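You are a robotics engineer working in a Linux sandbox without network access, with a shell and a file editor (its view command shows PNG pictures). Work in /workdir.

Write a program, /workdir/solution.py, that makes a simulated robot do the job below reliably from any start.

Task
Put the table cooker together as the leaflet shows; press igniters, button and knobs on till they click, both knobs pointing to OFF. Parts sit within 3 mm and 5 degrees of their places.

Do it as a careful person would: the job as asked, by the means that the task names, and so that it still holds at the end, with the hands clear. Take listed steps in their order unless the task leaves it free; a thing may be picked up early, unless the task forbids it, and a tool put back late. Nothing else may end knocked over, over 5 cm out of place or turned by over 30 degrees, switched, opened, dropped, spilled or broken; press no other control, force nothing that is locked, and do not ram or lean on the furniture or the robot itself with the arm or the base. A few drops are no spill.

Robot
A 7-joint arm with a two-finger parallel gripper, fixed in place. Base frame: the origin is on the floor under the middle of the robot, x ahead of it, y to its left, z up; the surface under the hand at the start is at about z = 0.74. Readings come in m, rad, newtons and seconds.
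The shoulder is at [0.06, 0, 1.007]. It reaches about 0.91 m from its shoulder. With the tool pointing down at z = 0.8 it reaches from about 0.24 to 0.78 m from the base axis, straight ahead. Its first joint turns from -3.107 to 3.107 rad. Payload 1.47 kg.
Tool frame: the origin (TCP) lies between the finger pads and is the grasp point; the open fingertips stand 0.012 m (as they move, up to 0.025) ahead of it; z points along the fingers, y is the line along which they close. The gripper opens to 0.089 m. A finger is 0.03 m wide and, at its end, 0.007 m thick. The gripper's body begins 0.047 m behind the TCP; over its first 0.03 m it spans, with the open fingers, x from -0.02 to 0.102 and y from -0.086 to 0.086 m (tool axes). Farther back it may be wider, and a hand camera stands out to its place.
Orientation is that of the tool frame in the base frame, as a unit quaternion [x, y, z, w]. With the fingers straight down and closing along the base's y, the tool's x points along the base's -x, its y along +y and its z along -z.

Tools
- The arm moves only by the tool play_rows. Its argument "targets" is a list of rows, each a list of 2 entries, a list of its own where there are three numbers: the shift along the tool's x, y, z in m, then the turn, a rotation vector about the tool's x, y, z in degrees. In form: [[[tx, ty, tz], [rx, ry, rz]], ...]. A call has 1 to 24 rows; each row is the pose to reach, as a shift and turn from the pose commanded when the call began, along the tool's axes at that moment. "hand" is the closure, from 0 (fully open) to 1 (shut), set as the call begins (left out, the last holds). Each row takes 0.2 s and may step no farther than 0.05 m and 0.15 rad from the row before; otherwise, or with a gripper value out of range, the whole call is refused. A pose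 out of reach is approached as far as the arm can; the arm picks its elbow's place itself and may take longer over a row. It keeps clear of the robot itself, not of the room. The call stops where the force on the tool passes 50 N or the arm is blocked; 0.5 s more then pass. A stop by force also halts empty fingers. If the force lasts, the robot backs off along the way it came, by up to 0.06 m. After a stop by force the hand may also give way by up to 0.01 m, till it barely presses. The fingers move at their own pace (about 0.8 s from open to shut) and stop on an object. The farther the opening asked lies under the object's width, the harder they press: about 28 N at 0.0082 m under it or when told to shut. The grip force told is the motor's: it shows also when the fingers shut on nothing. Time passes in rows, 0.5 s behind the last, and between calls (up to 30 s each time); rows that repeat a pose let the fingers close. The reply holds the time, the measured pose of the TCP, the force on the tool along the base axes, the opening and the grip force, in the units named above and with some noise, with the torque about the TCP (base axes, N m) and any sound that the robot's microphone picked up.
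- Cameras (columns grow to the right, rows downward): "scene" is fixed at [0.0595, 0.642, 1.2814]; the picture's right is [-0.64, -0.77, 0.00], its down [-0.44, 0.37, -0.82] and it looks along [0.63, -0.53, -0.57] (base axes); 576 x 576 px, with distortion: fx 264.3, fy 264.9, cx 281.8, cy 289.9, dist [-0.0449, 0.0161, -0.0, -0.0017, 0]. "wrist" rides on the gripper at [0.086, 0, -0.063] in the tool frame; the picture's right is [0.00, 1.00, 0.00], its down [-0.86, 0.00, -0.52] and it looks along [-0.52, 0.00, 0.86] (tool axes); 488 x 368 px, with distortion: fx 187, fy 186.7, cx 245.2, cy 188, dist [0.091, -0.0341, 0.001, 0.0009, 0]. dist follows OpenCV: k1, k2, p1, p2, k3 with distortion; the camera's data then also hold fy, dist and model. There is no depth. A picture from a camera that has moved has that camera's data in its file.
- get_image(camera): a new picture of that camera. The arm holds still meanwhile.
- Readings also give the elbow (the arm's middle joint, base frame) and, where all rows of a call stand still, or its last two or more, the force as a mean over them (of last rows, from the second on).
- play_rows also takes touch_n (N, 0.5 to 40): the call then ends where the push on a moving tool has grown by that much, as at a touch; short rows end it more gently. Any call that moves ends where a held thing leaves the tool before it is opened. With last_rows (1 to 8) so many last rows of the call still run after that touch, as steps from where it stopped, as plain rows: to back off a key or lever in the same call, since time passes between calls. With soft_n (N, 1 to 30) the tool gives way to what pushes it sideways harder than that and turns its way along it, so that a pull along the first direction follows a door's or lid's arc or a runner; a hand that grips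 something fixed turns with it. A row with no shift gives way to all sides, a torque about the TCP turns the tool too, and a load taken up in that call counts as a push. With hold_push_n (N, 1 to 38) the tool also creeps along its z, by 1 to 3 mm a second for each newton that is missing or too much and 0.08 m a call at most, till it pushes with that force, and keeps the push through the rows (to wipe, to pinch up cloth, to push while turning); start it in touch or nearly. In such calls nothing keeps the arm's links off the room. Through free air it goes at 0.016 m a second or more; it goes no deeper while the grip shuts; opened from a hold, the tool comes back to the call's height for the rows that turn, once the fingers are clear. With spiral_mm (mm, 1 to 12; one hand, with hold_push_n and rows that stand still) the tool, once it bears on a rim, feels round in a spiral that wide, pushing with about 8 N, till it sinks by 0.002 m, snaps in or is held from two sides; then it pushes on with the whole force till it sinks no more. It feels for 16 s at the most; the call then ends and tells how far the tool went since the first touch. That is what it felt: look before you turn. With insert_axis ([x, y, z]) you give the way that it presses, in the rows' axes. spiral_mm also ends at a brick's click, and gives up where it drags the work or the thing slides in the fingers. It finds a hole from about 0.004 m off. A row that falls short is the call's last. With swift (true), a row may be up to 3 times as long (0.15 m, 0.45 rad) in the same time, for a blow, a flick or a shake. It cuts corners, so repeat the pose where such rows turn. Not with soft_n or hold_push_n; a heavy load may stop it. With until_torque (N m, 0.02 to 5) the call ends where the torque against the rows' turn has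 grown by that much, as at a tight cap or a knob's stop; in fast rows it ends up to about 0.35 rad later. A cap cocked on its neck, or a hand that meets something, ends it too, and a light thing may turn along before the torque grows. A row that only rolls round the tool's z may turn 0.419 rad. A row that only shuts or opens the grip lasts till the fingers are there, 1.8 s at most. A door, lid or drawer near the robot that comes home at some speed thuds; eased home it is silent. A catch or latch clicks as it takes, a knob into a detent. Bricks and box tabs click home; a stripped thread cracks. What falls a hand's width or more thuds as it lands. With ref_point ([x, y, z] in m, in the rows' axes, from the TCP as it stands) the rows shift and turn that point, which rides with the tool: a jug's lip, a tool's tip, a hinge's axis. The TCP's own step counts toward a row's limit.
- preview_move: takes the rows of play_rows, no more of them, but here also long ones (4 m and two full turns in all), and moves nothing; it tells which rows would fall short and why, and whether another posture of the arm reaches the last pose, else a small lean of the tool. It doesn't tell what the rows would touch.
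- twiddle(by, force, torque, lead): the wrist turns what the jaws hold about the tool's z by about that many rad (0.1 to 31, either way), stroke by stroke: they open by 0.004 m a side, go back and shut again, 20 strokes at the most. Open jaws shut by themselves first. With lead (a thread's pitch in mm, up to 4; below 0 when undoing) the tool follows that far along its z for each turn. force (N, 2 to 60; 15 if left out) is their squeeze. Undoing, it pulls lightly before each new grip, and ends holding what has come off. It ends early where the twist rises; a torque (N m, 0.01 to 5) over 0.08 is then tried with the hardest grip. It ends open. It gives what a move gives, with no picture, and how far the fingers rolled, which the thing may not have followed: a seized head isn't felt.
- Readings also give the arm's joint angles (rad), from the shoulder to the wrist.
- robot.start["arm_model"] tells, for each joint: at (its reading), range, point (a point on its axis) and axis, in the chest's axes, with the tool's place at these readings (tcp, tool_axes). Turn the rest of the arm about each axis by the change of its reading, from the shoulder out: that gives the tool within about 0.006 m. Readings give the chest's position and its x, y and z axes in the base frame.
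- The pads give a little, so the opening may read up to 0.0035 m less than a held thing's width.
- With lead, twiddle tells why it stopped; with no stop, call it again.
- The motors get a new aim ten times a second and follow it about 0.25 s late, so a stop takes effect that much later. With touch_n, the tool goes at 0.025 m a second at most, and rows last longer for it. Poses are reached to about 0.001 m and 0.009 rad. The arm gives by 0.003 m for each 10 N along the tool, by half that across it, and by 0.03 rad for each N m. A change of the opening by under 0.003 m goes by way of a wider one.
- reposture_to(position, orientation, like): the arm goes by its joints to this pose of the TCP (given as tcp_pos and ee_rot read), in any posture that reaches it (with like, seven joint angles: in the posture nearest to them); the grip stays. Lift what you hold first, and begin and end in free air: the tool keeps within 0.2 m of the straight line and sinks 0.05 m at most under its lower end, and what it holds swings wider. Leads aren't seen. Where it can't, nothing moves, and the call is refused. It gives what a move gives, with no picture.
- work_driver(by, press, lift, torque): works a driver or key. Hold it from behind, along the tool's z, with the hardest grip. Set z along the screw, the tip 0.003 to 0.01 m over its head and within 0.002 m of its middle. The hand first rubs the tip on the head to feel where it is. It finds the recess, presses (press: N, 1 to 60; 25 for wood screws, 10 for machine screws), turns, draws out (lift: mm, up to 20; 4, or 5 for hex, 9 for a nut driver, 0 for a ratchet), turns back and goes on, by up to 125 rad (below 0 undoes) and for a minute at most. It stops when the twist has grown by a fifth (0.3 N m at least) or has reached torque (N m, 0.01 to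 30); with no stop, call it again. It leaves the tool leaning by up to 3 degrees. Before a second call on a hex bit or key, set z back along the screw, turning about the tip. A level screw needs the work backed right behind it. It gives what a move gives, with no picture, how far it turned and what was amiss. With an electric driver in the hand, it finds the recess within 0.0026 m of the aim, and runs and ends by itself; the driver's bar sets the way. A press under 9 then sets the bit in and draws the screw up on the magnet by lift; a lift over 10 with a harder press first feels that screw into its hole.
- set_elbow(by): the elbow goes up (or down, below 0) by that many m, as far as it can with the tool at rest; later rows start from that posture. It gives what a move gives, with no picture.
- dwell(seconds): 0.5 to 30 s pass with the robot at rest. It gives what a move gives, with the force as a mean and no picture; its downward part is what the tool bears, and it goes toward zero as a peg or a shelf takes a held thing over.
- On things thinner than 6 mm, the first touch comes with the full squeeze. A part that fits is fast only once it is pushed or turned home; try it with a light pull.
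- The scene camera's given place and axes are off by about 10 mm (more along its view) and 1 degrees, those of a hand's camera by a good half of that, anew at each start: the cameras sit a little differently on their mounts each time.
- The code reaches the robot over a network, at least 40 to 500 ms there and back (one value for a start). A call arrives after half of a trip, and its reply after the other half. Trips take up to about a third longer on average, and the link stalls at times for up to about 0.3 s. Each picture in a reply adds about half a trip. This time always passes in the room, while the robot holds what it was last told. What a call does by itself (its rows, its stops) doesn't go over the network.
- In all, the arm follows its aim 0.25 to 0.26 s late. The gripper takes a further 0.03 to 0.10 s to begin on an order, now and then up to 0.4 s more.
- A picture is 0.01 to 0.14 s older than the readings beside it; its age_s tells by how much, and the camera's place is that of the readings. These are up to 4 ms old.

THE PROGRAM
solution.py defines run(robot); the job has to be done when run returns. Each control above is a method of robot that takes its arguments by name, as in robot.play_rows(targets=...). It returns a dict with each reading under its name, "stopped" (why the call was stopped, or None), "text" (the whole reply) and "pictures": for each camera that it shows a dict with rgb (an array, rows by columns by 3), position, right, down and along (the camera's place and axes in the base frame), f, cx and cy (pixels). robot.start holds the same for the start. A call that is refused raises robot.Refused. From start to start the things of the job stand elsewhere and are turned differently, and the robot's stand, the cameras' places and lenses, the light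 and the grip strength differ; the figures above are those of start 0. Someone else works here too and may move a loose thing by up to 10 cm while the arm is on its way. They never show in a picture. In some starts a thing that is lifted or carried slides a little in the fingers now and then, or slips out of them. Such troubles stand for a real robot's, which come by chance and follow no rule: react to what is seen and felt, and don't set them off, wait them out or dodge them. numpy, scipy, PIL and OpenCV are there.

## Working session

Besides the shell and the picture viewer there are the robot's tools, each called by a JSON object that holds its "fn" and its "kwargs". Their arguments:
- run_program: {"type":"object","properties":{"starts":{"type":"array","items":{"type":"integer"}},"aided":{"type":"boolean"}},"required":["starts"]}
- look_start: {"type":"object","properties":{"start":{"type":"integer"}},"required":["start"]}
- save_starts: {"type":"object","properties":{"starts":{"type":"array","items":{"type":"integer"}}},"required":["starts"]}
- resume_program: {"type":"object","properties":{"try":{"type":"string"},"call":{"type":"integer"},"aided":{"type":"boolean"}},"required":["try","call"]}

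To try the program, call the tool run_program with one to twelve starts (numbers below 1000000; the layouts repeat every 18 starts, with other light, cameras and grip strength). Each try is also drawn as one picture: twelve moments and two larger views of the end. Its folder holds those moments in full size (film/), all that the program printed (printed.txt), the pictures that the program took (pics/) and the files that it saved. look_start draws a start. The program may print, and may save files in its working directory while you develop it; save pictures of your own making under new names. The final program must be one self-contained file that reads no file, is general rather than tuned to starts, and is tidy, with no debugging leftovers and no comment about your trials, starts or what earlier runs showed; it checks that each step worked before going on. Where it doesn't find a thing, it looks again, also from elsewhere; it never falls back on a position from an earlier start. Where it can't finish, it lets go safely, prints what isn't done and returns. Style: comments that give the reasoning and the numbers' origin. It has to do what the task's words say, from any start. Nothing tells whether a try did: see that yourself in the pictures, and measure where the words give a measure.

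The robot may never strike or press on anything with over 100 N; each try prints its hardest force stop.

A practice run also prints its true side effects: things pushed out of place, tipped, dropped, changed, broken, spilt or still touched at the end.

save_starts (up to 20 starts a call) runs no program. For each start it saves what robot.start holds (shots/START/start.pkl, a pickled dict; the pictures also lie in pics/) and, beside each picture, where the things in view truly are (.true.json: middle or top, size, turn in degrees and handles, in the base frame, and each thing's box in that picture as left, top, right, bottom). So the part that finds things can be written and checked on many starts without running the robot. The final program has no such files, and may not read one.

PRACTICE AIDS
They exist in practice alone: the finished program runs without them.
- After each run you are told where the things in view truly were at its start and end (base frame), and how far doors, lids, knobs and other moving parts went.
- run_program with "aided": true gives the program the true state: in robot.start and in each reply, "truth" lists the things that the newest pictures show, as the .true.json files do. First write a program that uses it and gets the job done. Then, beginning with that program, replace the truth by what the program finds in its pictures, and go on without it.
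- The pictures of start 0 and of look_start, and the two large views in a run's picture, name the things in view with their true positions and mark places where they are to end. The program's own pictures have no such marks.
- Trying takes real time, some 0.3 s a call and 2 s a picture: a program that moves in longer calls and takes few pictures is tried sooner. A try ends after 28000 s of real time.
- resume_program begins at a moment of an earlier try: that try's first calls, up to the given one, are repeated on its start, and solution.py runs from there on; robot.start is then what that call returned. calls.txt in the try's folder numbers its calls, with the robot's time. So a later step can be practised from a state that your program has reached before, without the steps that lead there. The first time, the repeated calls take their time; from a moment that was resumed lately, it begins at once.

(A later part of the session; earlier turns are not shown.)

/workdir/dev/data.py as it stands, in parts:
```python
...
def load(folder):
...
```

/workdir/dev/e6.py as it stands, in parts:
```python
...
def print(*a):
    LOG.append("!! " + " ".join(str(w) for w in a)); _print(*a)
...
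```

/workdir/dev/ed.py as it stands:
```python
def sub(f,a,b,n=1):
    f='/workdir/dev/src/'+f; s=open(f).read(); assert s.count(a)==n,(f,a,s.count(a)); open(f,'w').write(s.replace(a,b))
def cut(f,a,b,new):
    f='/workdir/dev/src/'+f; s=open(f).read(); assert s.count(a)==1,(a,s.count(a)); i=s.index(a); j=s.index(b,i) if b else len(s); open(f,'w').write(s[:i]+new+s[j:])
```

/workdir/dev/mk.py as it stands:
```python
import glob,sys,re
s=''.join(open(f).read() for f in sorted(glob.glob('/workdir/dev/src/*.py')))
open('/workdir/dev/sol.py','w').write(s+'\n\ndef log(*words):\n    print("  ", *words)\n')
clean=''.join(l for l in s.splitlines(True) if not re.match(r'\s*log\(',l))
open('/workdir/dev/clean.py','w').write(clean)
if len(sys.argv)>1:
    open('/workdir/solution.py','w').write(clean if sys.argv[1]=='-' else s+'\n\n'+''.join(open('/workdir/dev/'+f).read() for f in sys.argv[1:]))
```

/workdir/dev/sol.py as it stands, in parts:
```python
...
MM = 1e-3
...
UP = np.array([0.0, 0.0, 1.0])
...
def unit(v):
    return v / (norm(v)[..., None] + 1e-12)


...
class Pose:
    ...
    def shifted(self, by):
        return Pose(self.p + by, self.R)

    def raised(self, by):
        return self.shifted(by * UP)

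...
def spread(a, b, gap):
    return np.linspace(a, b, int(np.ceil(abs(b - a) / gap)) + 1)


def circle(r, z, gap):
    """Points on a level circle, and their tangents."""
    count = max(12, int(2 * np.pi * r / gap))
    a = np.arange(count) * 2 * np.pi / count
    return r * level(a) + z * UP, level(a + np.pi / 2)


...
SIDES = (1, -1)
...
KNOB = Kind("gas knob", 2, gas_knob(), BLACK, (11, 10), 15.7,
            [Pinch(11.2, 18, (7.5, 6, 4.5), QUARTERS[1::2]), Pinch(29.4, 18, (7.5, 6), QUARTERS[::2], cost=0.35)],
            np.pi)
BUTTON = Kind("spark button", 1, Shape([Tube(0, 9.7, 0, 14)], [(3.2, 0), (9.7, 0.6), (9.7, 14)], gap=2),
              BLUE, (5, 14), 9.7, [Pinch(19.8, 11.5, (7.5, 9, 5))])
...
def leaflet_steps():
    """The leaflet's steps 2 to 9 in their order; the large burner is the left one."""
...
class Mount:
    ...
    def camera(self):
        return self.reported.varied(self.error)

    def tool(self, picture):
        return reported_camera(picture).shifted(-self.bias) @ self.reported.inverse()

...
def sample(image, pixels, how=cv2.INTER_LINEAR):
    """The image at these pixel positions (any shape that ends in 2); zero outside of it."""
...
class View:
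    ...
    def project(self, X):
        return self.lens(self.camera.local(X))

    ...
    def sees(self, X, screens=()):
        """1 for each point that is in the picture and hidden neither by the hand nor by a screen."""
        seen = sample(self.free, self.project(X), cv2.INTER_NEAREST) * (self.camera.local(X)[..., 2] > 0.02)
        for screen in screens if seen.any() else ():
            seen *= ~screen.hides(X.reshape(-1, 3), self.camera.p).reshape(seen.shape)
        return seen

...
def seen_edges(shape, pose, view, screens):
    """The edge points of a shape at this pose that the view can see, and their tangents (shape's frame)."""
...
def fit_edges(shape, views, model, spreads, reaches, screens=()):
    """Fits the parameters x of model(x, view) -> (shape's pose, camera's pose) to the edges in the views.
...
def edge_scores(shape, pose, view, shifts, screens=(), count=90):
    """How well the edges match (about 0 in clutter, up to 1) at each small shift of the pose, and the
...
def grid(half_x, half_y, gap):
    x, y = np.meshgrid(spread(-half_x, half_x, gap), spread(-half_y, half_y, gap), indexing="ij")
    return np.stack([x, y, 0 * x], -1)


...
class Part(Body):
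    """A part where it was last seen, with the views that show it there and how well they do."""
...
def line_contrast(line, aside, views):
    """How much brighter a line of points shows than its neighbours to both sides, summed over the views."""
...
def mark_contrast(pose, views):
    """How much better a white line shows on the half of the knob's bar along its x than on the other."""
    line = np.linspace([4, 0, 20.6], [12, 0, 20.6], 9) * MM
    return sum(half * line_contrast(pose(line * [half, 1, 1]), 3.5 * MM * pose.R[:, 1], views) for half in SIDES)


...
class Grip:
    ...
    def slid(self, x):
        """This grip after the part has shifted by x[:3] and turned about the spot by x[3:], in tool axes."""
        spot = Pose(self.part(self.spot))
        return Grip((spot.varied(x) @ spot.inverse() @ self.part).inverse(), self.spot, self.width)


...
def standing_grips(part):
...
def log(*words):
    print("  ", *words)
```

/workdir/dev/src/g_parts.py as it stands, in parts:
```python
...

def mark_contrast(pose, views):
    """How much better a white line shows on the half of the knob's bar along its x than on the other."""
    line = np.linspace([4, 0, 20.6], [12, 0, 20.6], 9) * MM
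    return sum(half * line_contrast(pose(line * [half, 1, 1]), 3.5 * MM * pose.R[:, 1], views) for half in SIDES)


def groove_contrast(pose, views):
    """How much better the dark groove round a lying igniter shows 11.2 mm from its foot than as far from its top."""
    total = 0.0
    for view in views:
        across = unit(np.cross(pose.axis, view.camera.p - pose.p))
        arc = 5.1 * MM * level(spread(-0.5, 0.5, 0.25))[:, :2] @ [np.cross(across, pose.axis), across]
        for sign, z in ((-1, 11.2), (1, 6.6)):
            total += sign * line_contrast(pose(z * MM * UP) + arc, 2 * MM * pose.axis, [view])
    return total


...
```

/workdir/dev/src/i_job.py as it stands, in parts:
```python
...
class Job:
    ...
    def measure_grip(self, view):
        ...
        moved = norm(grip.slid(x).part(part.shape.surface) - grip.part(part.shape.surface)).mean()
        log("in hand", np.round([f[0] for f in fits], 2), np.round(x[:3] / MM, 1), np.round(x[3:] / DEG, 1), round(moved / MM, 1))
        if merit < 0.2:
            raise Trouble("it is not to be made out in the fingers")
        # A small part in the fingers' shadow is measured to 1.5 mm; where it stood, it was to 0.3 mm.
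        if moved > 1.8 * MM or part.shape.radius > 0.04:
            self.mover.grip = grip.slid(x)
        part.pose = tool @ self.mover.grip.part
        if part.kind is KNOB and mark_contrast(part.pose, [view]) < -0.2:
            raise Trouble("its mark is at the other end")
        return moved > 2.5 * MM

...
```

View /tmp/o.png

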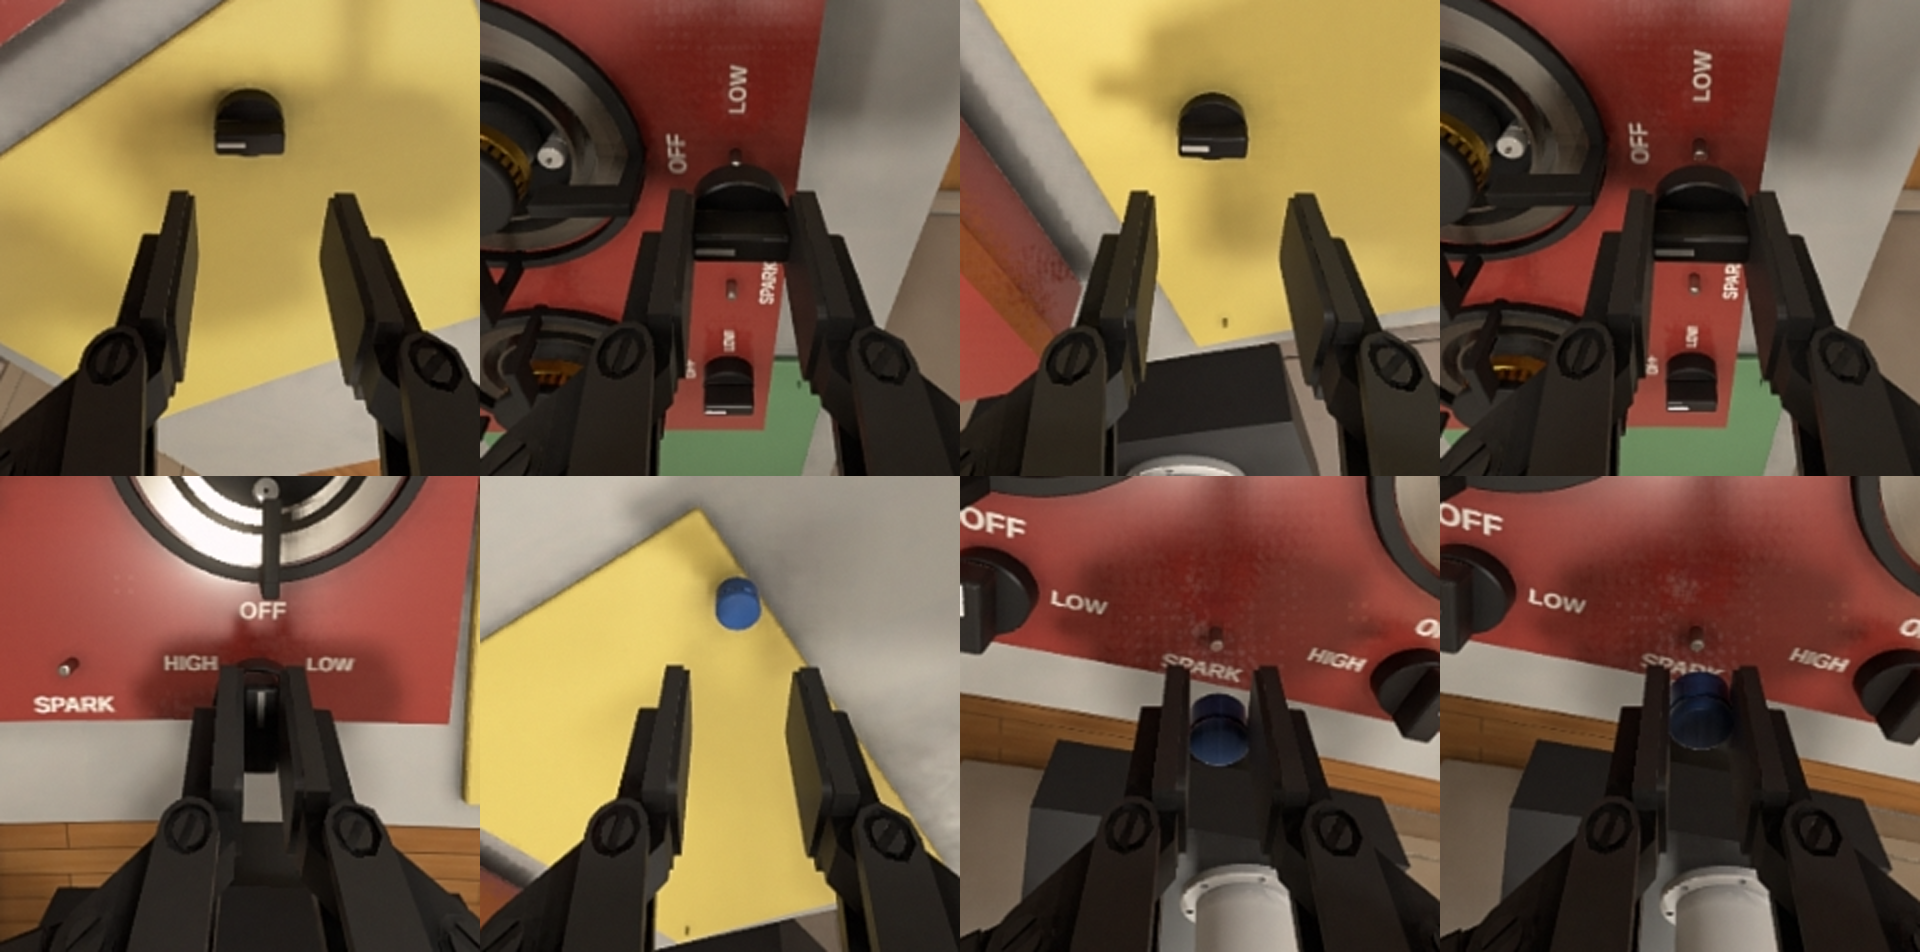

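```bash
cd /workdir/dev; export OMP_NUM_THREADS=1 OPENBLAS_NUM_THREADS=1; ls /workdir/runs | grep -E "^02[1-7]" | tr '\n' ' '; cat > /tmp/b2.py <<'EOF'
from data import *
import sys,re,gc
def new_mark(pose, views):
    line = np.linspace([4, 0, 20.6], [12, 0, 20.6], 9) * MM
    total=0
    for view in views:
        for half in SIDES:
            total += half*max(line_contrast(pose(line * [half, 1, 1] + [0,off,0]), 3.5 * MM * pose.R[:, 1], [view]) for off in spread(-3*MM,3*MM,MM))
    return total
rng=np.random.default_rng(0)
for run in sys.argv[1:]:
    d,mount,first,W,cooker,T=load('/workdir/runs/'+run)
    seat=None; out=[]
    for l in open('/workdir/runs/'+run+'/log.txt'):
        m=re.match(r'\[\d+ p(\d+) t\d+\] (.*)',l)
        if not m: continue
        p,s=int(m[1]),m[2]
        if ' direct ' in s or ' halt ' in s:
            seat=[x for x in leaflet_steps() if s.startswith(x.name+' direct')]; seat=seat[0] if seat and seat[0].kind is KNOB else None
        if seat and (s.startswith('in hand') or s.startswith('seated')):
            pose=(cooker@seat.pose).raised(0.030*s.startswith('in hand')); v=W[p-1]
            pert=[pose.shifted(rng.normal(0,1,3)*MM) for _ in range(12)]
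            o=[mark_contrast(q,[v]) for q in pert]; n=[new_mark(q,[v]) for q in pert]
            out.append('%s w%d old %.2f/%.2f new %.2f/%.2f'%(s[:2],d['rec'][p-1]['reply']['width']*1000,np.median(o),min(o),np.median(n),min(n)))
            if s.startswith('seated'): seat=None
    print(run[-3:],' | '.join(out),flush=True)
    del d,W; gc.collect()
EOF
R=$(ls /workdir/runs | grep -E "^02[67]"); (PYTHONPATH=.:$PYTHONPATH timeout 550 python3 /tmp/b2.py $(echo "$R" | head -9) & PYTHONPATH=.:$PYTHONPATH timeout 550 python3 /tmp/b2.py $(echo "$R" | tail -9); wait)
```

```text
021_start102 021_start103 021_start104 021_start105 021_start106 021_start107 021_start114 021_start115 021_start119 023_start102 024_start102 025_start102 026_start120 026_start126 026_start127 026_start128 026_start129 026_start130 026_start131 026_start132 026_start137 027_start133 027_start134 027_start135 027_start136 027_start138 027_start139 027_start140 027_start150 027_start155 120 in w12 old 0.78/0.09 new 1.49/1.01 | se w16 old 1.23/0.52 new 1.51/1.12 | in w12 old 1.22/0.24 new 1.56/1.07 | se w17 old 1.30/0.71 new 1.47/1.28
126 in w12 old 0.71/-0.12 new 0.62/0.41 | se w16 old 1.19/-0.83 new 1.21/1.02 | in w11 old 0.63/-0.28 new 0.77/0.41 | se w17 old 0.94/-0.60 new 1.02/0.75
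127 in w12 old 0.22/-0.37 new 1.17/0.90 | se w16 old 1.13/0.70 new 1.30/0.96 | in w29 old -0.02/-0.13 new -0.06/-0.36 | se w35 old -0.14/-0.60 new 0.37/-0.18
128 in w12 old 0.47/-0.31 new 0.79/0.33 | se w17 old 1.10/-0.93 new 1.16/0.33 | in w11 old 1.53/-0.40 new 1.72/1.27 | se w17 old 1.41/1.13 new 1.42/1.30
129 in w11 old 1.21/0.19 new 1.50/1.05 | se w17 old 1.24/0.68 new 1.42/1.33 | in w12 old 0.25/-1.61 new 1.25/0.97 | se w16 old 0.98/0.45 new 1.16/0.82
130 in w11 old -0.10/-0.67 new 1.45/1.05 | se w16 old 1.40/-0.44 new 1.53/1.30 | in w12 old -0.06/-1.03 new 0.96/0.57 | se w16 old 1.30/0.52 new 1.46/1.35
131 in w12 old 0.89/0.39 new 0.90/0.67 | se w16 old 1.38/0.35 new 1.06/0.77 | in w12 old 1.32/0.46 new 1.43/1.12 | se w16 old 1.10/-0.26 new 1.45/1.26
132 
137 in w11 old 1.42/0.47 new 1.41/1.32 | se w16 old 1.34/-0.37 new 1.50/1.28 | in w12 old 0.34/-0.03 new 0.63/0.25 | se w16 old 1.45/1.02 new 1.52/1.32
133 in w12 old 1.53/-0.30 new 1.62/1.42 | se w17 old 1.24/0.11 new 1.49/1.14 | in w11 old 1.38/0.44 new 1.49/1.32 | se w17 old 1.34/-0.41 new 1.48/1.33
134 in w11 old 0.85/-0.30 new 1.22/0.71 | se w17 old 1.24/-0.62 new 0.96/0.79 | in w11 old 0.60/-0.95 new 1.65/1.11 | se w16 old 0.99/0.08 new 1.33/0.74
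135 in w12 old -0.01/-0.49 new 1.41/1.12 | se w16 old 1.11/0.48 new 1.39/0.75 | in w29 old 0.50/-1.21 new 0.86/-0.46 | se w35 old -0.01/-0.08 new -0.02/-0.02 | in w30 old -0.85/-1.00 new 1.24/0.51 | se w34 old -0.02/-0.08 new -0.01/-0.03 | in w12 old 0.14/-0.17 new 1.02/0.63 | se w16 old 1.17/0.31 new 1.31/1.14
136 in w11 old 0.99/-0.42 new 1.38/1.29 | se w16 old 1.39/-0.08 new 1.43/1.13 | in w11 old 1.10/-0.40 new 1.39/1.22 | se w17 old 1.06/0.15 new 1.42/1.16
138 in w12 old 1.13/-0.50 new 1.39/0.99 | se w17 old 1.24/-0.22 new 1.36/1.21 | in w11 old 0.54/0.35 new 0.56/0.49 | se w16 old 0.64/0.12 new 0.40/0.35
139 in w11 old 0.02/-0.42 new 0.95/0.83 | se w16 old 1.47/0.54 new 1.18/0.82 | in w11 old -0.09/-0.28 new 0.76/0.43 | se w16 old 0.86/-0.63 new 1.03/0.87
140 in w12 old 0.91/0.50 new 0.94/0.63 | se w16 old 0.80/-0.76 new 1.03/0.66 | in w12 old 1.49/0.32 new 1.66/1.53 | se w16 old 1.40/1.07 new 1.45/1.12
150 in w12 old 1.03/-0.25 new 1.15/0.91 | se w16 old 1.32/0.17 new 1.40/1.23 | in w12 old 0.27/-1.32 new 1.28/1.09 | se w16 old 1.17/-0.37 new 1.35/0.90
155 in w12 old 1.03/-0.53 new 1.38/1.08 | se w17 old 1.28/0.46 new 1.38/1.04 | in w11 old 1.04/-0.65 new 1.52/1.31 | se w16 old 1.38/0.46 new 1.53/1.17
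```

```bash
cd /workdir/dev; export OMP_NUM_THREADS=1 OPENBLAS_NUM_THREADS=1; grep -A16 "right gas knob direct" /workdir/runs/026_start127/log.txt | cut -c1-170 | head -30; cat > /tmp/b3.py <<'EOF'
from data import *
import sys,re
run='026_start127'
d,mount,first,W,cooker,T=load('/workdir/runs/'+run)
seat=None; ims=[]
for l in open('/workdir/runs/'+run+'/log.txt'):
    m=re.match(r'\[\d+ p(\d+) t\d+\] (.*)',l)
    if not m: continue
    p,s=int(m[1]),m[2]
    if ' direct ' in s or ' halt ' in s:
        seat=[x for x in leaflet_steps() if s.startswith(x.name+' direct')]; seat=seat[0] if seat and seat[0].kind is KNOB else None
    if seat and (s.startswith('in hand') or s.startswith('seated')):
        pose=(cooker@seat.pose).raised(0.030*s.startswith('in hand')); v=W[p-1]
        c=v.project(pose(0.012*UP)).round().astype(int); k=6
        im=cv2.resize(v.rgb[c[1]-40:c[1]+40,c[0]-40:c[0]+40],None,fx=k,fy=k,interpolation=cv2.INTER_CUBIC)
        im=(255*(im/255.)**0.6).astype(np.uint8)
        line = np.linspace([4, 0, 20.6], [12, 0, 20.6], 9) * MM
        for q in (v.project(pose(line))-c+40+.5)*k-.5: cv2.circle(im,tuple(q.round().astype(int)),1,(0,255,0),-1)
        ims.append(im)
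        if s.startswith('seated'): seat=None
cv2.imwrite('/tmp/o.png',np.hstack(ims)[...,::-1])
EOF
PYTHONPATH=.:$PYTHONPATH python3 /tmp/b3.py
```

```text
[336 p66 t687] right gas knob direct R 0.35 tilt 28 lean 39 20 roll 2.0 -0.2 [ 0.366 -0.051  0.799]
[339 p67 t705] hover [-0.1  0.2  0.2] 27 0.62 0.54 3
[341 p67 t709] short: ach, approached as far as the arm can: row 5 (row 5: the arm would meet the robot's body; short by 0.004 m and 0.0 rad) joints all
[342 p67 t710] short: ach, approached as far as the arm can: row 1 (row 1: the arm would meet the robot's body; short by 0.014 m and 0.0 rad) joints all
[343 p67 t711] short: ach, approached as far as the arm can: row 1 (row 1: the arm would meet the robot's body; short by 0.015 m and 0.0 rad) joints all
[344 p67 t712] short: ach, approached as far as the arm can: row 1 (row 1: the arm would meet the robot's body; short by 0.015 m and 0.0 rad) joints all
[345 p67 t713] short: ach, approached as far as the arm can: row 1 (row 1: the arm would meet the robot's body; short by 0.014 m and 0.0 rad) joints all
[345 p67 t713] short by [  4.4   4.1 -13.3] 
!! right gas knob: the arm fell short of it
[346 p67 t715] right gas knob direct R 0.35 tilt 27 lean 10 20 roll 0.1 -1.7 [ 0.366 -0.051  0.799]
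[350 p68 t724] hover [0.  0.3 0.3] 28 0.62 0.51 3
[358 p68 t736] grip 29.8 29.4 [-0.1  0.  -0.4] [0.1, -0.5, 0.7]
[362 p69 t742] in hand [0.68 0.52] [-0.6  0.  -0. ] [-0.1 -0.1  0. ] 0.6
[362 p69 t742] cooker [-0.  -0.8  0. ] 0.67
[367 p69 t748] over [ 0.5 -0.4 -1.1] [-0.   0.3 -0.2]
[368 p69 t750] touch 8.4 drop 0.0 False
[369 p69 t752] spiral [ 0.1 -1.4  1.1] True stopped in row 4: it sank and bears again, or is held from t
[373 p70 t756] seated [ 0.  -1.4  0. ] [ 0.   0.  -0.4] [0.76 0.81 0.79] 0.51
[373 p70 t756] spark button direct R 0.31 tilt 0 lean 0 0 roll 0.3 0.1 [0.366 0.034 0.799]
[376 p71 t769] hover [ 0. -0. -0.] 0 0.7 0.63 3
[384 p71 t780] grip 19.5 19.8 [-0.3 -0.1 -0.3] [0.1, -0.9, -0.4]
[388 p72 t786] in hand [0.45 0.34] [-0.7  0.2 -0.5] [-0.1 -0.7 -0. ] 0.9
[388 p72 t786] cooker [-0.3 -0.3  0. ] 0.8
[390 p72 t789] over [ 0.2 -0.1  0.1] [-0.  -0.2  0.2]
[391 p72 t791] touch 9.0 drop 0.0 False
[392 p72 t796] spiral [-0.5 -0.5  0.6] True stopped in row 4: it sank and bears again, or is held from t
```

View /tmp/o.png

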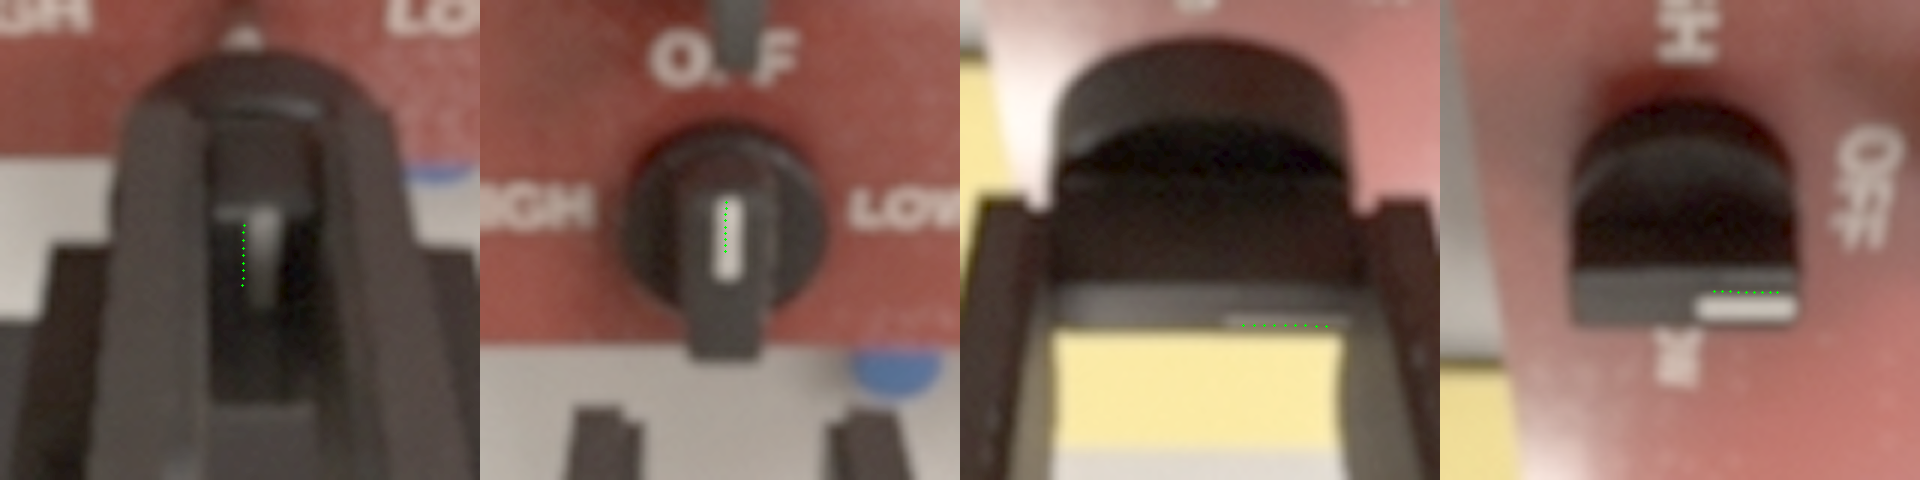

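```bash
cd /workdir/dev; export OMP_NUM_THREADS=1 OPENBLAS_NUM_THREADS=1; cat > /tmp/b2.py <<'EOF'
from data import *
import sys,re,gc
def new_mark(pose, views, span=2):
    line, total = np.linspace([4, 0, 21], [12, 0, 21], 9) * MM, 0.0
    for view in views:
        across = unit(np.cross(pose.R[:, 0], view.camera.p - pose.p)) * spread(-span * MM, span * MM, 0.5 * MM)[:, None, None]
        ahead, behind = (sample(view.shades, view.project(pose(line * [half, 1, 1]) + across))[..., 0].mean(1) for half in SIDES)
        total += ((ahead - behind).max() + (ahead - behind).min()) * view.sees(pose(line)).min()
    return total
rng=np.random.default_rng(0)
for run in sys.argv[1:]:
    d,mount,first,W,cooker,T=load('/workdir/runs/'+run)
    seat=None; out=[]
    for l in open('/workdir/runs/'+run+'/log.txt'):
        m=re.match(r'\[\d+ p(\d+) t\d+\] (.*)',l)
        if not m:
            seat=None; continue
        p,s=int(m[1]),m[2]
        if ' direct ' in s or ' halt ' in s:
            seat=[x for x in leaflet_steps() if s.startswith(x.name+' direct')]; seat=seat[0] if seat and seat[0].kind is KNOB else None
        if seat and (s.startswith('in hand') or s.startswith('seated')):
            pose=(cooker@seat.pose).raised(0.030*s.startswith('in hand')); v=W[p-1]
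            pert=[pose.shifted(rng.normal(0,1,3)*MM) for _ in range(12)]
            o=[new_mark(q,[v],2) for q in pert]; n=[new_mark(q,[v],3) for q in pert]
            out.append('%s w%d %.2f/%.2f  %.2f/%.2f'%(s[:2],d['rec'][p-1]['reply']['width']*1000,np.median(o),min(o),np.median(n),min(n)))
            if s.startswith('seated'): seat=None
    print(run[-3:],' | '.join(out),flush=True)
    del d,W; gc.collect()
EOF
R=$(ls /workdir/runs | grep -E "^02[167]"); (PYTHONPATH=.:$PYTHONPATH timeout 550 python3 /tmp/b2.py $(echo "$R" | head -14) & PYTHONPATH=.:$PYTHONPATH timeout 550 python3 /tmp/b2.py $(echo "$R" | tail -13); wait)
```

```text
130 in w11 1.36/0.94  1.27/0.85 | se w16 1.59/1.43  1.53/1.23 | in w12 0.53/0.20  0.62/0.19 | se w16 1.54/1.27  1.48/1.24
131 in w12 1.01/0.35  0.96/0.29 | se w16 1.47/1.35  1.43/1.33 | in w12 1.45/0.85  1.28/0.90 | se w16 1.56/0.90  1.47/0.90
132 
137 in w11 1.14/-0.02  1.04/-0.25 | se w16 1.62/1.13  1.51/1.05 | in w12 2.20/1.58  2.03/1.26 | se w16 1.54/1.25  1.43/1.17
133 in w12 1.35/0.39  1.29/0.45 | se w17 1.61/1.10  1.54/1.05 | in w11 0.73/-0.61  -0.06/-0.78 | se w17 1.57/1.44  1.44/1.32
134 in w11 2.00/0.00  1.88/0.00 | se w17 1.52/1.26  1.30/1.15 | in w11 1.35/0.10  1.31/-0.17 | se w16 1.63/1.23  1.50/1.19
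135 in w12 1.22/-0.85  1.00/-0.39 | se w16 1.55/1.15  1.49/1.18 | in w29 0.61/0.00  0.61/0.00 | in w30 0.97/0.36  1.02/0.88 | in w12 2.21/0.00  2.34/0.00 | se w16 1.77/1.60  1.68/1.53
136 in w11 0.89/-0.21  0.77/-0.39 | se w16 1.58/1.26  1.51/1.27 | in w11 0.80/0.08  0.31/-0.22 | se w17 1.56/1.03  1.50/1.01
138 in w12 1.32/0.18  1.27/0.13 | se w17 2.09/1.55  1.62/1.38 | in w11 3.59/3.16  3.29/2.80 | se w16 2.34/2.10  2.18/1.86
139 in w11 1.43/0.64  1.43/0.64 | se w16 1.53/1.27  1.38/1.14 | in w11 1.43/0.94  1.33/0.94 | se w16 1.52/1.24  1.35/1.24
140 in w12 1.41/0.75  1.40/0.71 | se w16 1.65/1.37  1.40/1.30 | in w12 1.81/1.01  1.47/0.82 | se w16 1.57/1.34  1.49/1.21
150 in w12 0.17/-0.29  0.03/-0.62 | se w16 1.33/1.24  1.32/1.24 | in w12 -0.03/-1.13  0.01/-0.75 | se w16 1.42/1.00  1.34/0.83
155 in w12 1.65/0.91  1.61/0.69 | se w17 1.81/1.11  1.52/1.23 | in w11 1.39/-0.58  1.21/-0.51 | se w16 1.88/1.65  1.73/1.43Traceback (most recent call last):
  File "/tmp/b2.py", line 12, in <module>
    d,mount,first,W,cooker,T=load('/workdir/runs/'+run)
                             ~~~~^^^^^^^^^^^^^^^^^^^^^^
  File "/workdir/dev/data.py", line 12, in load
    d=pickle.load(open(folder+'/rec.pkl','rb')); mount=Mount(d['start'])
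                  ~~~~^^^^^^^^^^^^^^^^^^^^^^^^
FileNotFoundError: [Errno 2] No such file or directory: '/workdir/runs/021_start102/rec.pkl'
```

```bash
cd /workdir/dev; export OMP_NUM_THREADS=1 OPENBLAS_NUM_THREADS=1; cat > /tmp/p1.py <<'EOF'
from ed import *
cut('g_parts.py','def mark_contrast','def groove_contrast','''def mark_contrast(pose, views):
    """How much better a white line shows on the half of the knob's bar along its x than on the other.
    The line is only 2 mm wide, so it is sought up to 3 mm aside."""
    lines = [np.linspace([4, y, 20.6], [12, y, 20.6], 9) * MM for y in range(-3, 4)]
    return sum(half * max(line_contrast(pose(line * [half, 1, 1]), 3.5 * MM * pose.R[:, 1], [view]) for line in lines)
               for half in SIDES for view in views)


''')
sub('i_job.py','mark_contrast(part.pose, [view]) < -0.2','mark_contrast(part.pose, [view]) < -0.4')
EOF
PYTHONPATH=.:$PYTHONPATH python3 /tmp/p1.py; python3 mk.py; cat > /tmp/b4.py <<'EOF'
from data import *
import sys,re
d,mount,first,W,cooker,T=load('/workdir/runs/027_start135')
part=Part(BUTTON,Pose()); grip=next(standing_grips(part))
ims=[]
for i in (87,88,94):
    view=W[i]; tool=view.tool
    slides = grid(12 * MM, 10 * MM, MM)[..., [0, 2, 1]]
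    match, seen = edge_scores(part.shape, tool @ grip.part, view, slides.reshape(-1,3) @ tool.R.T, count=160)
    sc=(match/np.maximum(seen,0.4)).reshape(slides.shape[:2])
    if i==87:
        np.set_printoptions(linewidth=200); print((sc*100).round().astype(int))
    k=np.unravel_index(sc.argmax(),sc.shape); print(i,slides[k]/MM,sc.max())
    for start in (np.zeros(6),np.array([*slides[k],0,0,0]),np.array([-4,0,-4.3,0,0,0])*MM):
        x, shares = fit_edges(part.shape, [view], lambda x, view: (tool @ grip.slid(start + x).part, view.camera), [0.002, 0.0005, 0.001, 0.02, 0.05, 0.02], (3, 2, 1.5, 1))
        print(np.round((start+x)[:3]/MM,1),shares[0].round(2))
        if i!=88:
            pose=tool@grip.slid(start+x).part
            c=view.project((tool@grip.part)(0.007*UP)).round().astype(int); K=7
            im=cv2.resize(view.rgb[c[1]-35:c[1]+45,c[0]-40:c[0]+40],None,fx=K,fy=K,interpolation=cv2.INTER_CUBIC)
            im=(255*(im/255.)**0.6).astype(np.uint8)
            pts=seen_edges(part.shape,pose,view,())[0]
            for q in (view.project(pose(pts))-c+[40,35]+.5)*K-.5: cv2.circle(im,tuple(q.round().astype(int)),2,(0,255,0),-1)
            ims.append(im)
cv2.imwrite('/tmp/o.png',np.vstack([np.hstack(ims[:3]),np.hstack(ims[3:])])[...,::-1])
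EOF
PYTHONPATH=.:$PYTHONPATH python3 /tmp/b4.py
```

```text
[[15 17 16 18 12  6  6  9 19 38 56 65 63 48 36 36 35 26 13  4 -2]
 [17 19 17 10  5  6  9 18 38 52 63 63 50 36 36 36 28 13  2 -4 -2]
 [20 19  8  5  6  9 19 39 49 59 62 52 37 36 37 31 14  2 -5 -4 10]
 [18  9  4  6  9 21 39 48 56 61 53 39 36 37 32 18  4 -5 -4 10 20]
 [ 8  4  5  9 22 39 47 53 60 54 42 37 37 33 19  6 -4 -5  8 22 28]
 [ 3  4  9 23 39 46 49 58 53 44 38 38 35 20  7 -4 -5  7 21 27 26]
 [ 4  9 24 39 46 46 53 53 47 40 38 35 21  7 -4 -6  6 20 26 26 15]
 [10 25 40 46 45 48 50 49 43 38 37 22  7 -3 -3  6 19 24 25 16  9]
 [26 40 45 44 44 49 49 47 39 36 23  7  0 -1  7 21 27 26 18 10  9]
 [40 45 43 40 46 51 49 39 36 24  8  1  0 12 24 29 28 22 15 10 12]
 [44 42 37 42 50 52 42 35 25  9  1  0 11 24 30 29 23 16 12 12 11]
 [42 34 39 49 53 44 36 24 10  2  0 10 24 30 31 25 18 13 13 10  7]
 [33 35 47 54 47 35 25 10  3  0  8 23 30 30 25 21 15 12  9  7  2]
 [32 45 53 49 36 24 12  3  0  6 22 31 30 25 22 18 13  9  5  2  0]
 [42 52 51 37 24 13  5  0  6 21 31 32 25 22 19 12  6  2  2  1  0]
 [50 52 39 25 14  6  1  5 21 30 31 28 22 20 13  6  0  2  3  2 -3]
 [50 39 26 15  7  2  6 20 30 30 27 23 20 13  5 -1  2  3  3 -2 -3]
 [41 26 16  7  1  6 22 30 32 27 22 22 14  4 -2  0  6  6 -1 -2 -3]
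 [29 16  8  1  6 21 33 29 28 24 22 16  3 -4 -2  7  7  1 -2 -4  0]
 [17  8  2  6 20 34 32 27 24 23 17  5 -4 -4  7  8  2 -1 -5 -1  4]
 [ 9  2  6 19 33 32 29 25 23 21  9 -4 -3  6  8  2 -2 -6 -3  3  8]
 [ 3  6 18 32 31 28 28 26 20  9 -1 -3  5  9  2 -2 -7 -4  2  7  8]
 [ 7 17 30 31 28 29 26 23  8 -1 -1  6 10  2 -2 -7 -5  1  5  7  2]
 [17 29 30 28 29 26 21 12 -1 -1  4 10  2 -1 -7 -5  0  4  6  2  5]
 [27 30 28 30 26 20 12  3 -1  1  8  2  0 -7 -6 -1  2  5  2  4  9]]
87 [-12.  -0.   1.] 0.6493341254600512
[1.5 0.1 0.6] [0.45 1.  ]
[-12.8  -0.1   1.2] [0.56 1.  ]
[-3.1 -0.1 -4.3] [0.61 1.  ]
88 [-12.  -0.   1.] 0.6706042044142475
[0.9 0.1 0.4] [0.45 1.  ]
[-12.9  -0.1   1. ] [0.61 1.  ]
[-4.1 -0.  -4.3] [0.56 1.  ]
94 [ 1.  0. -3.] 0.4967302912826253
[-1.1  0.1 -0.3] [0.65 1.  ]
[ 1.1  0.1 -2.9] [0.61 1.  ]
[-4.3  0.1 -4.4] [0.23 1.  ]
```

View /tmp/o.png

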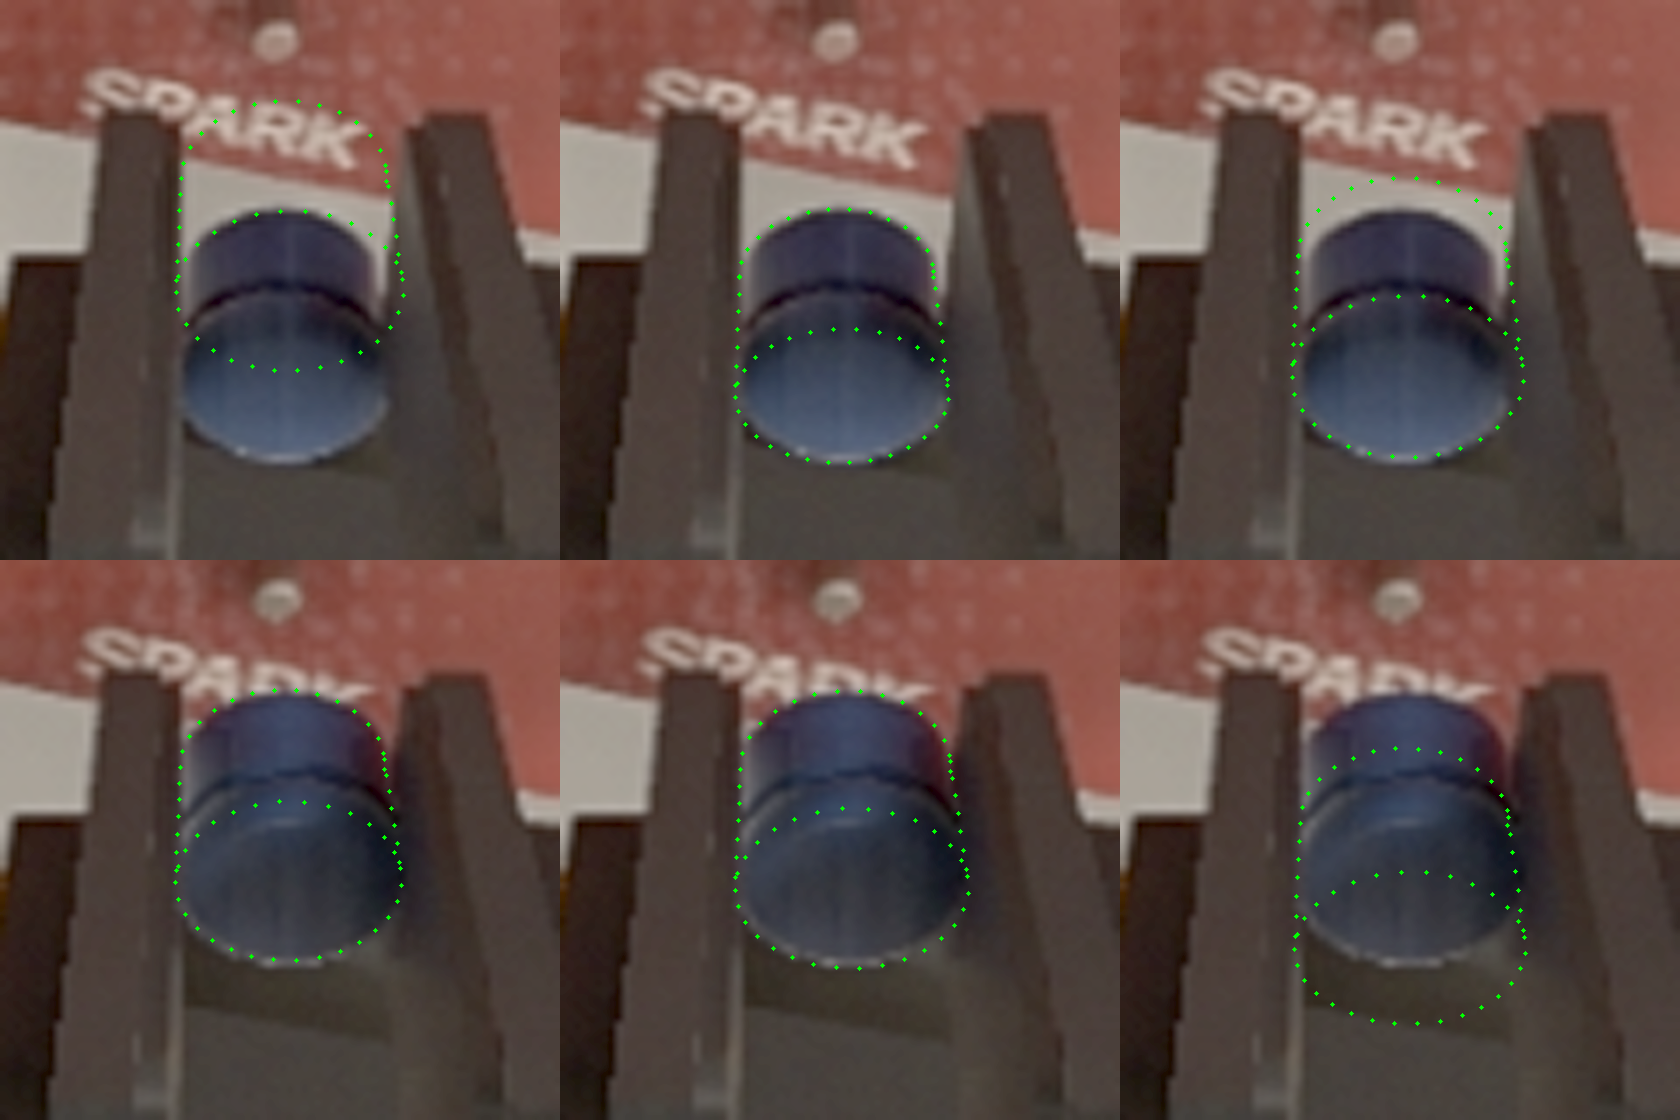

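```bash
cd /workdir/runs; for f in 0{1[2-9],2[0-9]}_*/log.txt; do awk -v f=${f%%/*} '/ direct | halt /{name=$4" "$5" "$6} /in hand/{ if ($NF>2.5) {print f, name, $0; getline; getline; getline; print "      ->", $0} }' $f; done 2>/dev/null | cut -c1-170 | head -90
```

```text
012_start1 left igniter direct [57 p20 t132] in hand [0.54 0.55] [-2. -0.  2.] [-0.   0.3  0. ]
      -> [64 p21 t139] over [-0.3 -0.4 -0.3] [ 0.2  0.3 -0.4]
012_start1 left igniter direct [70 p22 t165] in hand [0.47 0.65] [-0.4  0.1 -0.9] [-0.   8.5  0. ]
      -> [77 p23 t172] over [ 0.1  0.  -0.5] [ 0.4 -0.   0.1]
012_start1 left igniter direct [82 p24 t181] in hand [0.67 0.67] [ 0.1 -0.  -0.1] [ 0.1 -0.  -0. ]
      -> [88 p24 t188] touch 6.1 drop 0.0 False
012_start1 left igniter direct [111 p29 t239] in hand [0.59 0.59] [-0.3 -0.1  0. ] [-0.1 -0.5 -0. ]
      -> [117 p29 t247] touch 3.6 drop 0.0 False
012_start1 right igniter direct [143 p35 t288] in hand [0.55 0.51] [-0.5 -0.  -0.2] [-0.1  0.4  0. ]
      -> [149 p35 t296] touch -0.1 drop 0.0 True
012_start1 large burner body [210 p44 t382] in hand [0.71 0.71] [ 0.1  0.1 -0.3] [-0.   0.5 -0. ]
      -> [216 p44 t390] touch 2.3 drop 2.0 False
012_start1 small burner body [233 p47 t414] in hand [0.72 0.72] [-0.6  0.  -0.4] [ 0.   0.4 -0. ]
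      -> [238 p47 t422] touch 0.6 drop 0.0 False
012_start1 large flame crown [261 p53 t458] in hand [0.61 0.63] [-0.  -0.  -0.2] [ 0.2 -0.7  0. ]
      -> [265 p53 t464] touch 0.6 drop 0.0 False
012_start1 small flame crown [282 p56 t487] in hand [0.54 0.35] [-0.4 -0.  -0.3] [ 0.2 -0.5  0. ]
      -> [288 p56 t494] touch 0.4 drop 0.0 False
012_start1 large flame cap [319 p63 t548] in hand [0.74 0.74] [-0.7 -0.1 -0. ] [-0.4 -0.9 -0. ]
      -> [325 p63 t555] touch 2.3 drop 2.0 False
012_start1 small flame cap [343 p66 t579] in hand [0.7 0.7] [0.9 0.  1.2] [-0.1  0.2  0. ]
      -> [347 p66 t585] touch 2.4 drop 2.0 False
012_start1 spark button direct [473 p86 t771] in hand [0.61 0.61] [0. 0. 0.] [-0.2 -0.5 -0. ]
      -> [479 p86 t778] touch 7.5 drop 0.0 False
012_start11 left igniter direct [54 p20 t120] in hand [0.3  0.29] [-0.6 -0.  -0. ] [-0.3 -0.3 -0. ]
      -> [60 p20 t127] touch 8.4 drop 0.0 False
012_start11 right igniter halt [82 p26 t176] in hand [0.37 0.41] [-3.4  0.1  3.3] [-0.  -7.4  0. ]
      -> [93 p27 t203] short: roached as far as the arm can: row 12 (row 12: joint 7 at its end (1 is at the shoulder); short by 0.0 m and 0.122 rad) joints all
012_start12 left igniter direct [50 p20 t122] in hand [0.44 0.37] [-0.6  0.   0. ] [ 0.2 -0.7  0. ]
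      -> [56 p20 t131] touch 0.0 drop 0.0 True
012_start12 right igniter direct [80 p26 t171] in hand [0.49 0.36] [-0.6 -0.2 -0.2] [-0.  -1.5 -0. ]
      -> [83 p26 t176] touch 8.5 drop 0.0 False
012_start12 small burner body [170 p38 t310] in hand [0.78 0.78] [ 0.3  0.1 -0.5] [ 0.2 -0.4  0. ]
      -> [176 p38 t317] touch 14.9 drop 0.0 False
012_start12 large flame crown [196 p41 t352] in hand [0.64 0.62] [ 0.   0.1 -0.4] [-0.2 -0.7 -0. ]
      -> [202 p41 t360] touch 0.7 drop 0.0 False
012_start12 small flame crown [217 p44 t382] in hand [0.61 0.62] [-0.6  0.1 -0.3] [-0.3 -0.7 -0. ]
      -> [220 p44 t387] touch 0.4 drop 0.0 False
012_start12 large flame cap [237 p47 t411] in hand [0.76 0.76] [-0.2 -0.  -0.4] [-0.2 -0.6 -0. ]
      -> [243 p47 t418] touch 1.1 drop 2.0 False
012_start12 small flame cap [257 p50 t439] in hand [0.75 0.76] [-0.2 -0.  -0.7] [ 0.3 -0.5  0. ]
      -> [263 p50 t447] touch 0.9 drop 2.0 False
012_start12 right gas knob [350 p62 t584] in hand [0.48 0.47] [-0.  -0.1 -0.3] [-0.2  3.5  0. ]
      -> [356 p62 t591] touch 9.5 drop 0.0 False
012_start12 spark button direct [379 p65 t628] in hand [0.51 0.55] [-0.5 -0.1  1. ] [  0.2 -11.6   0. ]
      -> [387 p66 t638] over [ 0.8 -0.3 -0.5] [ 0.1  0.3 -0.1]
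012_start13 left igniter direct [49 p20 t125] in hand [0.55 0.55] [-0.4  0.4  0. ] [-0.5 -1.  -0. ]
      -> [55 p20 t133] touch 8.3 drop 0.0 False
012_start13 large burner body [132 p36 t268] in hand [0.75 0.75] [ 1.   0.2 -0.5] [-0.1  0.6 -0. ]
      -> [138 p36 t278] touch 0.7 drop 0.0 False
012_start13 small burner body [152 p39 t300] in hand [0.63 0.65] [-0.5  0.1  0. ] [-0.2  3.5  0. ]
      -> [154 p39 t306] touch 1.2 drop 0.0 False
012_start13 large flame crown [170 p42 t330] in hand [0.58 0.59] [-0.5  0.3 -0. ] [ 0.3 -0.9  0. ]
      -> [176 p42 t339] touch 0.5 drop 0.0 False
012_start13 small flame crown [189 p45 t364] in hand [0.54 0.54] [-0.1  0.2 -0.3] [ 0.  -0.6  0. ]
      -> [195 p45 t373] touch 0.3 drop 0.0 False
012_start13 large flame cap [209 p48 t394] in hand [0.74 0.74] [-0.3  0.3 -0.1] [ 0.  -0.3  0. ]
      -> [213 p48 t400] touch 1.6 drop 2.0 False
012_start13 small flame cap [226 p51 t422] in hand [0.75 0.75] [-0.9  0.3  0. ] [ 0.  -0.5  0. ]
      -> [232 p51 t429] touch 1.4 drop 2.0 False
012_start13 left pan support [249 p54 t454] in hand [0.8 0.8] [-0.   0.2  0.1] [-0.1 -0.   0. ]
      -> [255 p54 t463] touch 0.6 drop 0.0 False
012_start14 left igniter direct [58 p20 t123] in hand [0.59 0.53] [-0.4  0.3  0.1] [-0.1 -0.1  0. ]
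      -> [64 p20 t130] touch 4.1 drop 0.0 False
012_start14 right igniter direct [92 p26 t173] in hand [0.61 0.34] [-0.3  0.1  0.2] [-0.1 -0.1 -0. ]
      -> [98 p26 t179] touch 8.8 drop 0.0 False
012_start14 large burner body [161 p35 t266] in hand [0.67 0.65] [-0.1  0.1 -0.6] [0.  0.5 0. ]
      -> [165 p35 t272] touch 0.7 drop 0.0 False
012_start14 small burner body [183 p38 t295] in hand [0.7 0.7] [ 0.5  0.1 -0.5] [ 0.2  0.3 -0. ]
      -> [187 p38 t301] touch 4.3 drop 0.0 False
012_start14 large flame crown [282 p71 t501] in hand [0.58 0.53] [0.7 0.1 0.4] [0.  0.3 0. ]
      -> [291 p73 t512] touch 11.3 drop 0.0 False
012_start14 large flame crown [294 p74 t516] in hand [0.51 0.49] [-0.6 -0.1 -1.5] [ 0.2 -0.5 -0. ]
      -> [300 p74 t522] touch 12.4 drop 0.0 False
012_start14 large flame crown [303 p75 t526] in hand [0.59 0.53] [ 0.4  0.1 -0.7] [-0.2 -1.2 -0. ]
      -> [309 p75 t531] touch 12.9 drop 0.0 False
012_start14 large flame crown [334 p80 t574] in hand [0.55 0.5 ] [-0.3  0.1 -0.3] [0.3 0.1 0. ]
      -> [340 p80 t579] touch 10.4 drop 0.0 False
012_start14 large flame crown [343 p81 t583] in hand [0.5  0.43] [ 0.1 -0.1 -2. ] [ 0.1 -1.5 -0. ]
      -> [349 p81 t588] touch 12.3 drop 0.0 False
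012_start14 large flame crown [352 p82 t592] in hand [0.54 0.43] [ 0.8  0.1 -0.8] [ 0.1 -1.1  0. ]
      -> [358 p82 t597] touch 13.0 drop 0.0 False
012_start14 large flame crown [385 p87 t642] in hand [0.57 0.5 ] [ 0.3  0.  -0.2] [ 0.1  0.4 -0. ]
      -> [391 p87 t647] touch 11.5 drop 0.0 False
012_start14 large flame crown [394 p88 t651] in hand [0.56 0.54] [ 0.1 -0.1 -1.2] [-0.5 -1.3 -0. ]
      -> [400 p88 t656] touch 12.2 drop 0.0 False
012_start14 large flame crown [403 p89 t660] in hand [0.57 0.5 ] [-0.2  0.1 -1.3] [ 0.1 -0.3  0. ]
      -> [409 p89 t665] touch 13.3 drop 0.0 False
012_start14 large flame crown [432 p94 t709] in hand [0.56 0.51] [-0.2  0.  -0.2] [ 0.2 -0.2  0. ]
      -> [438 p94 t714] touch 11.6 drop 0.0 False
```

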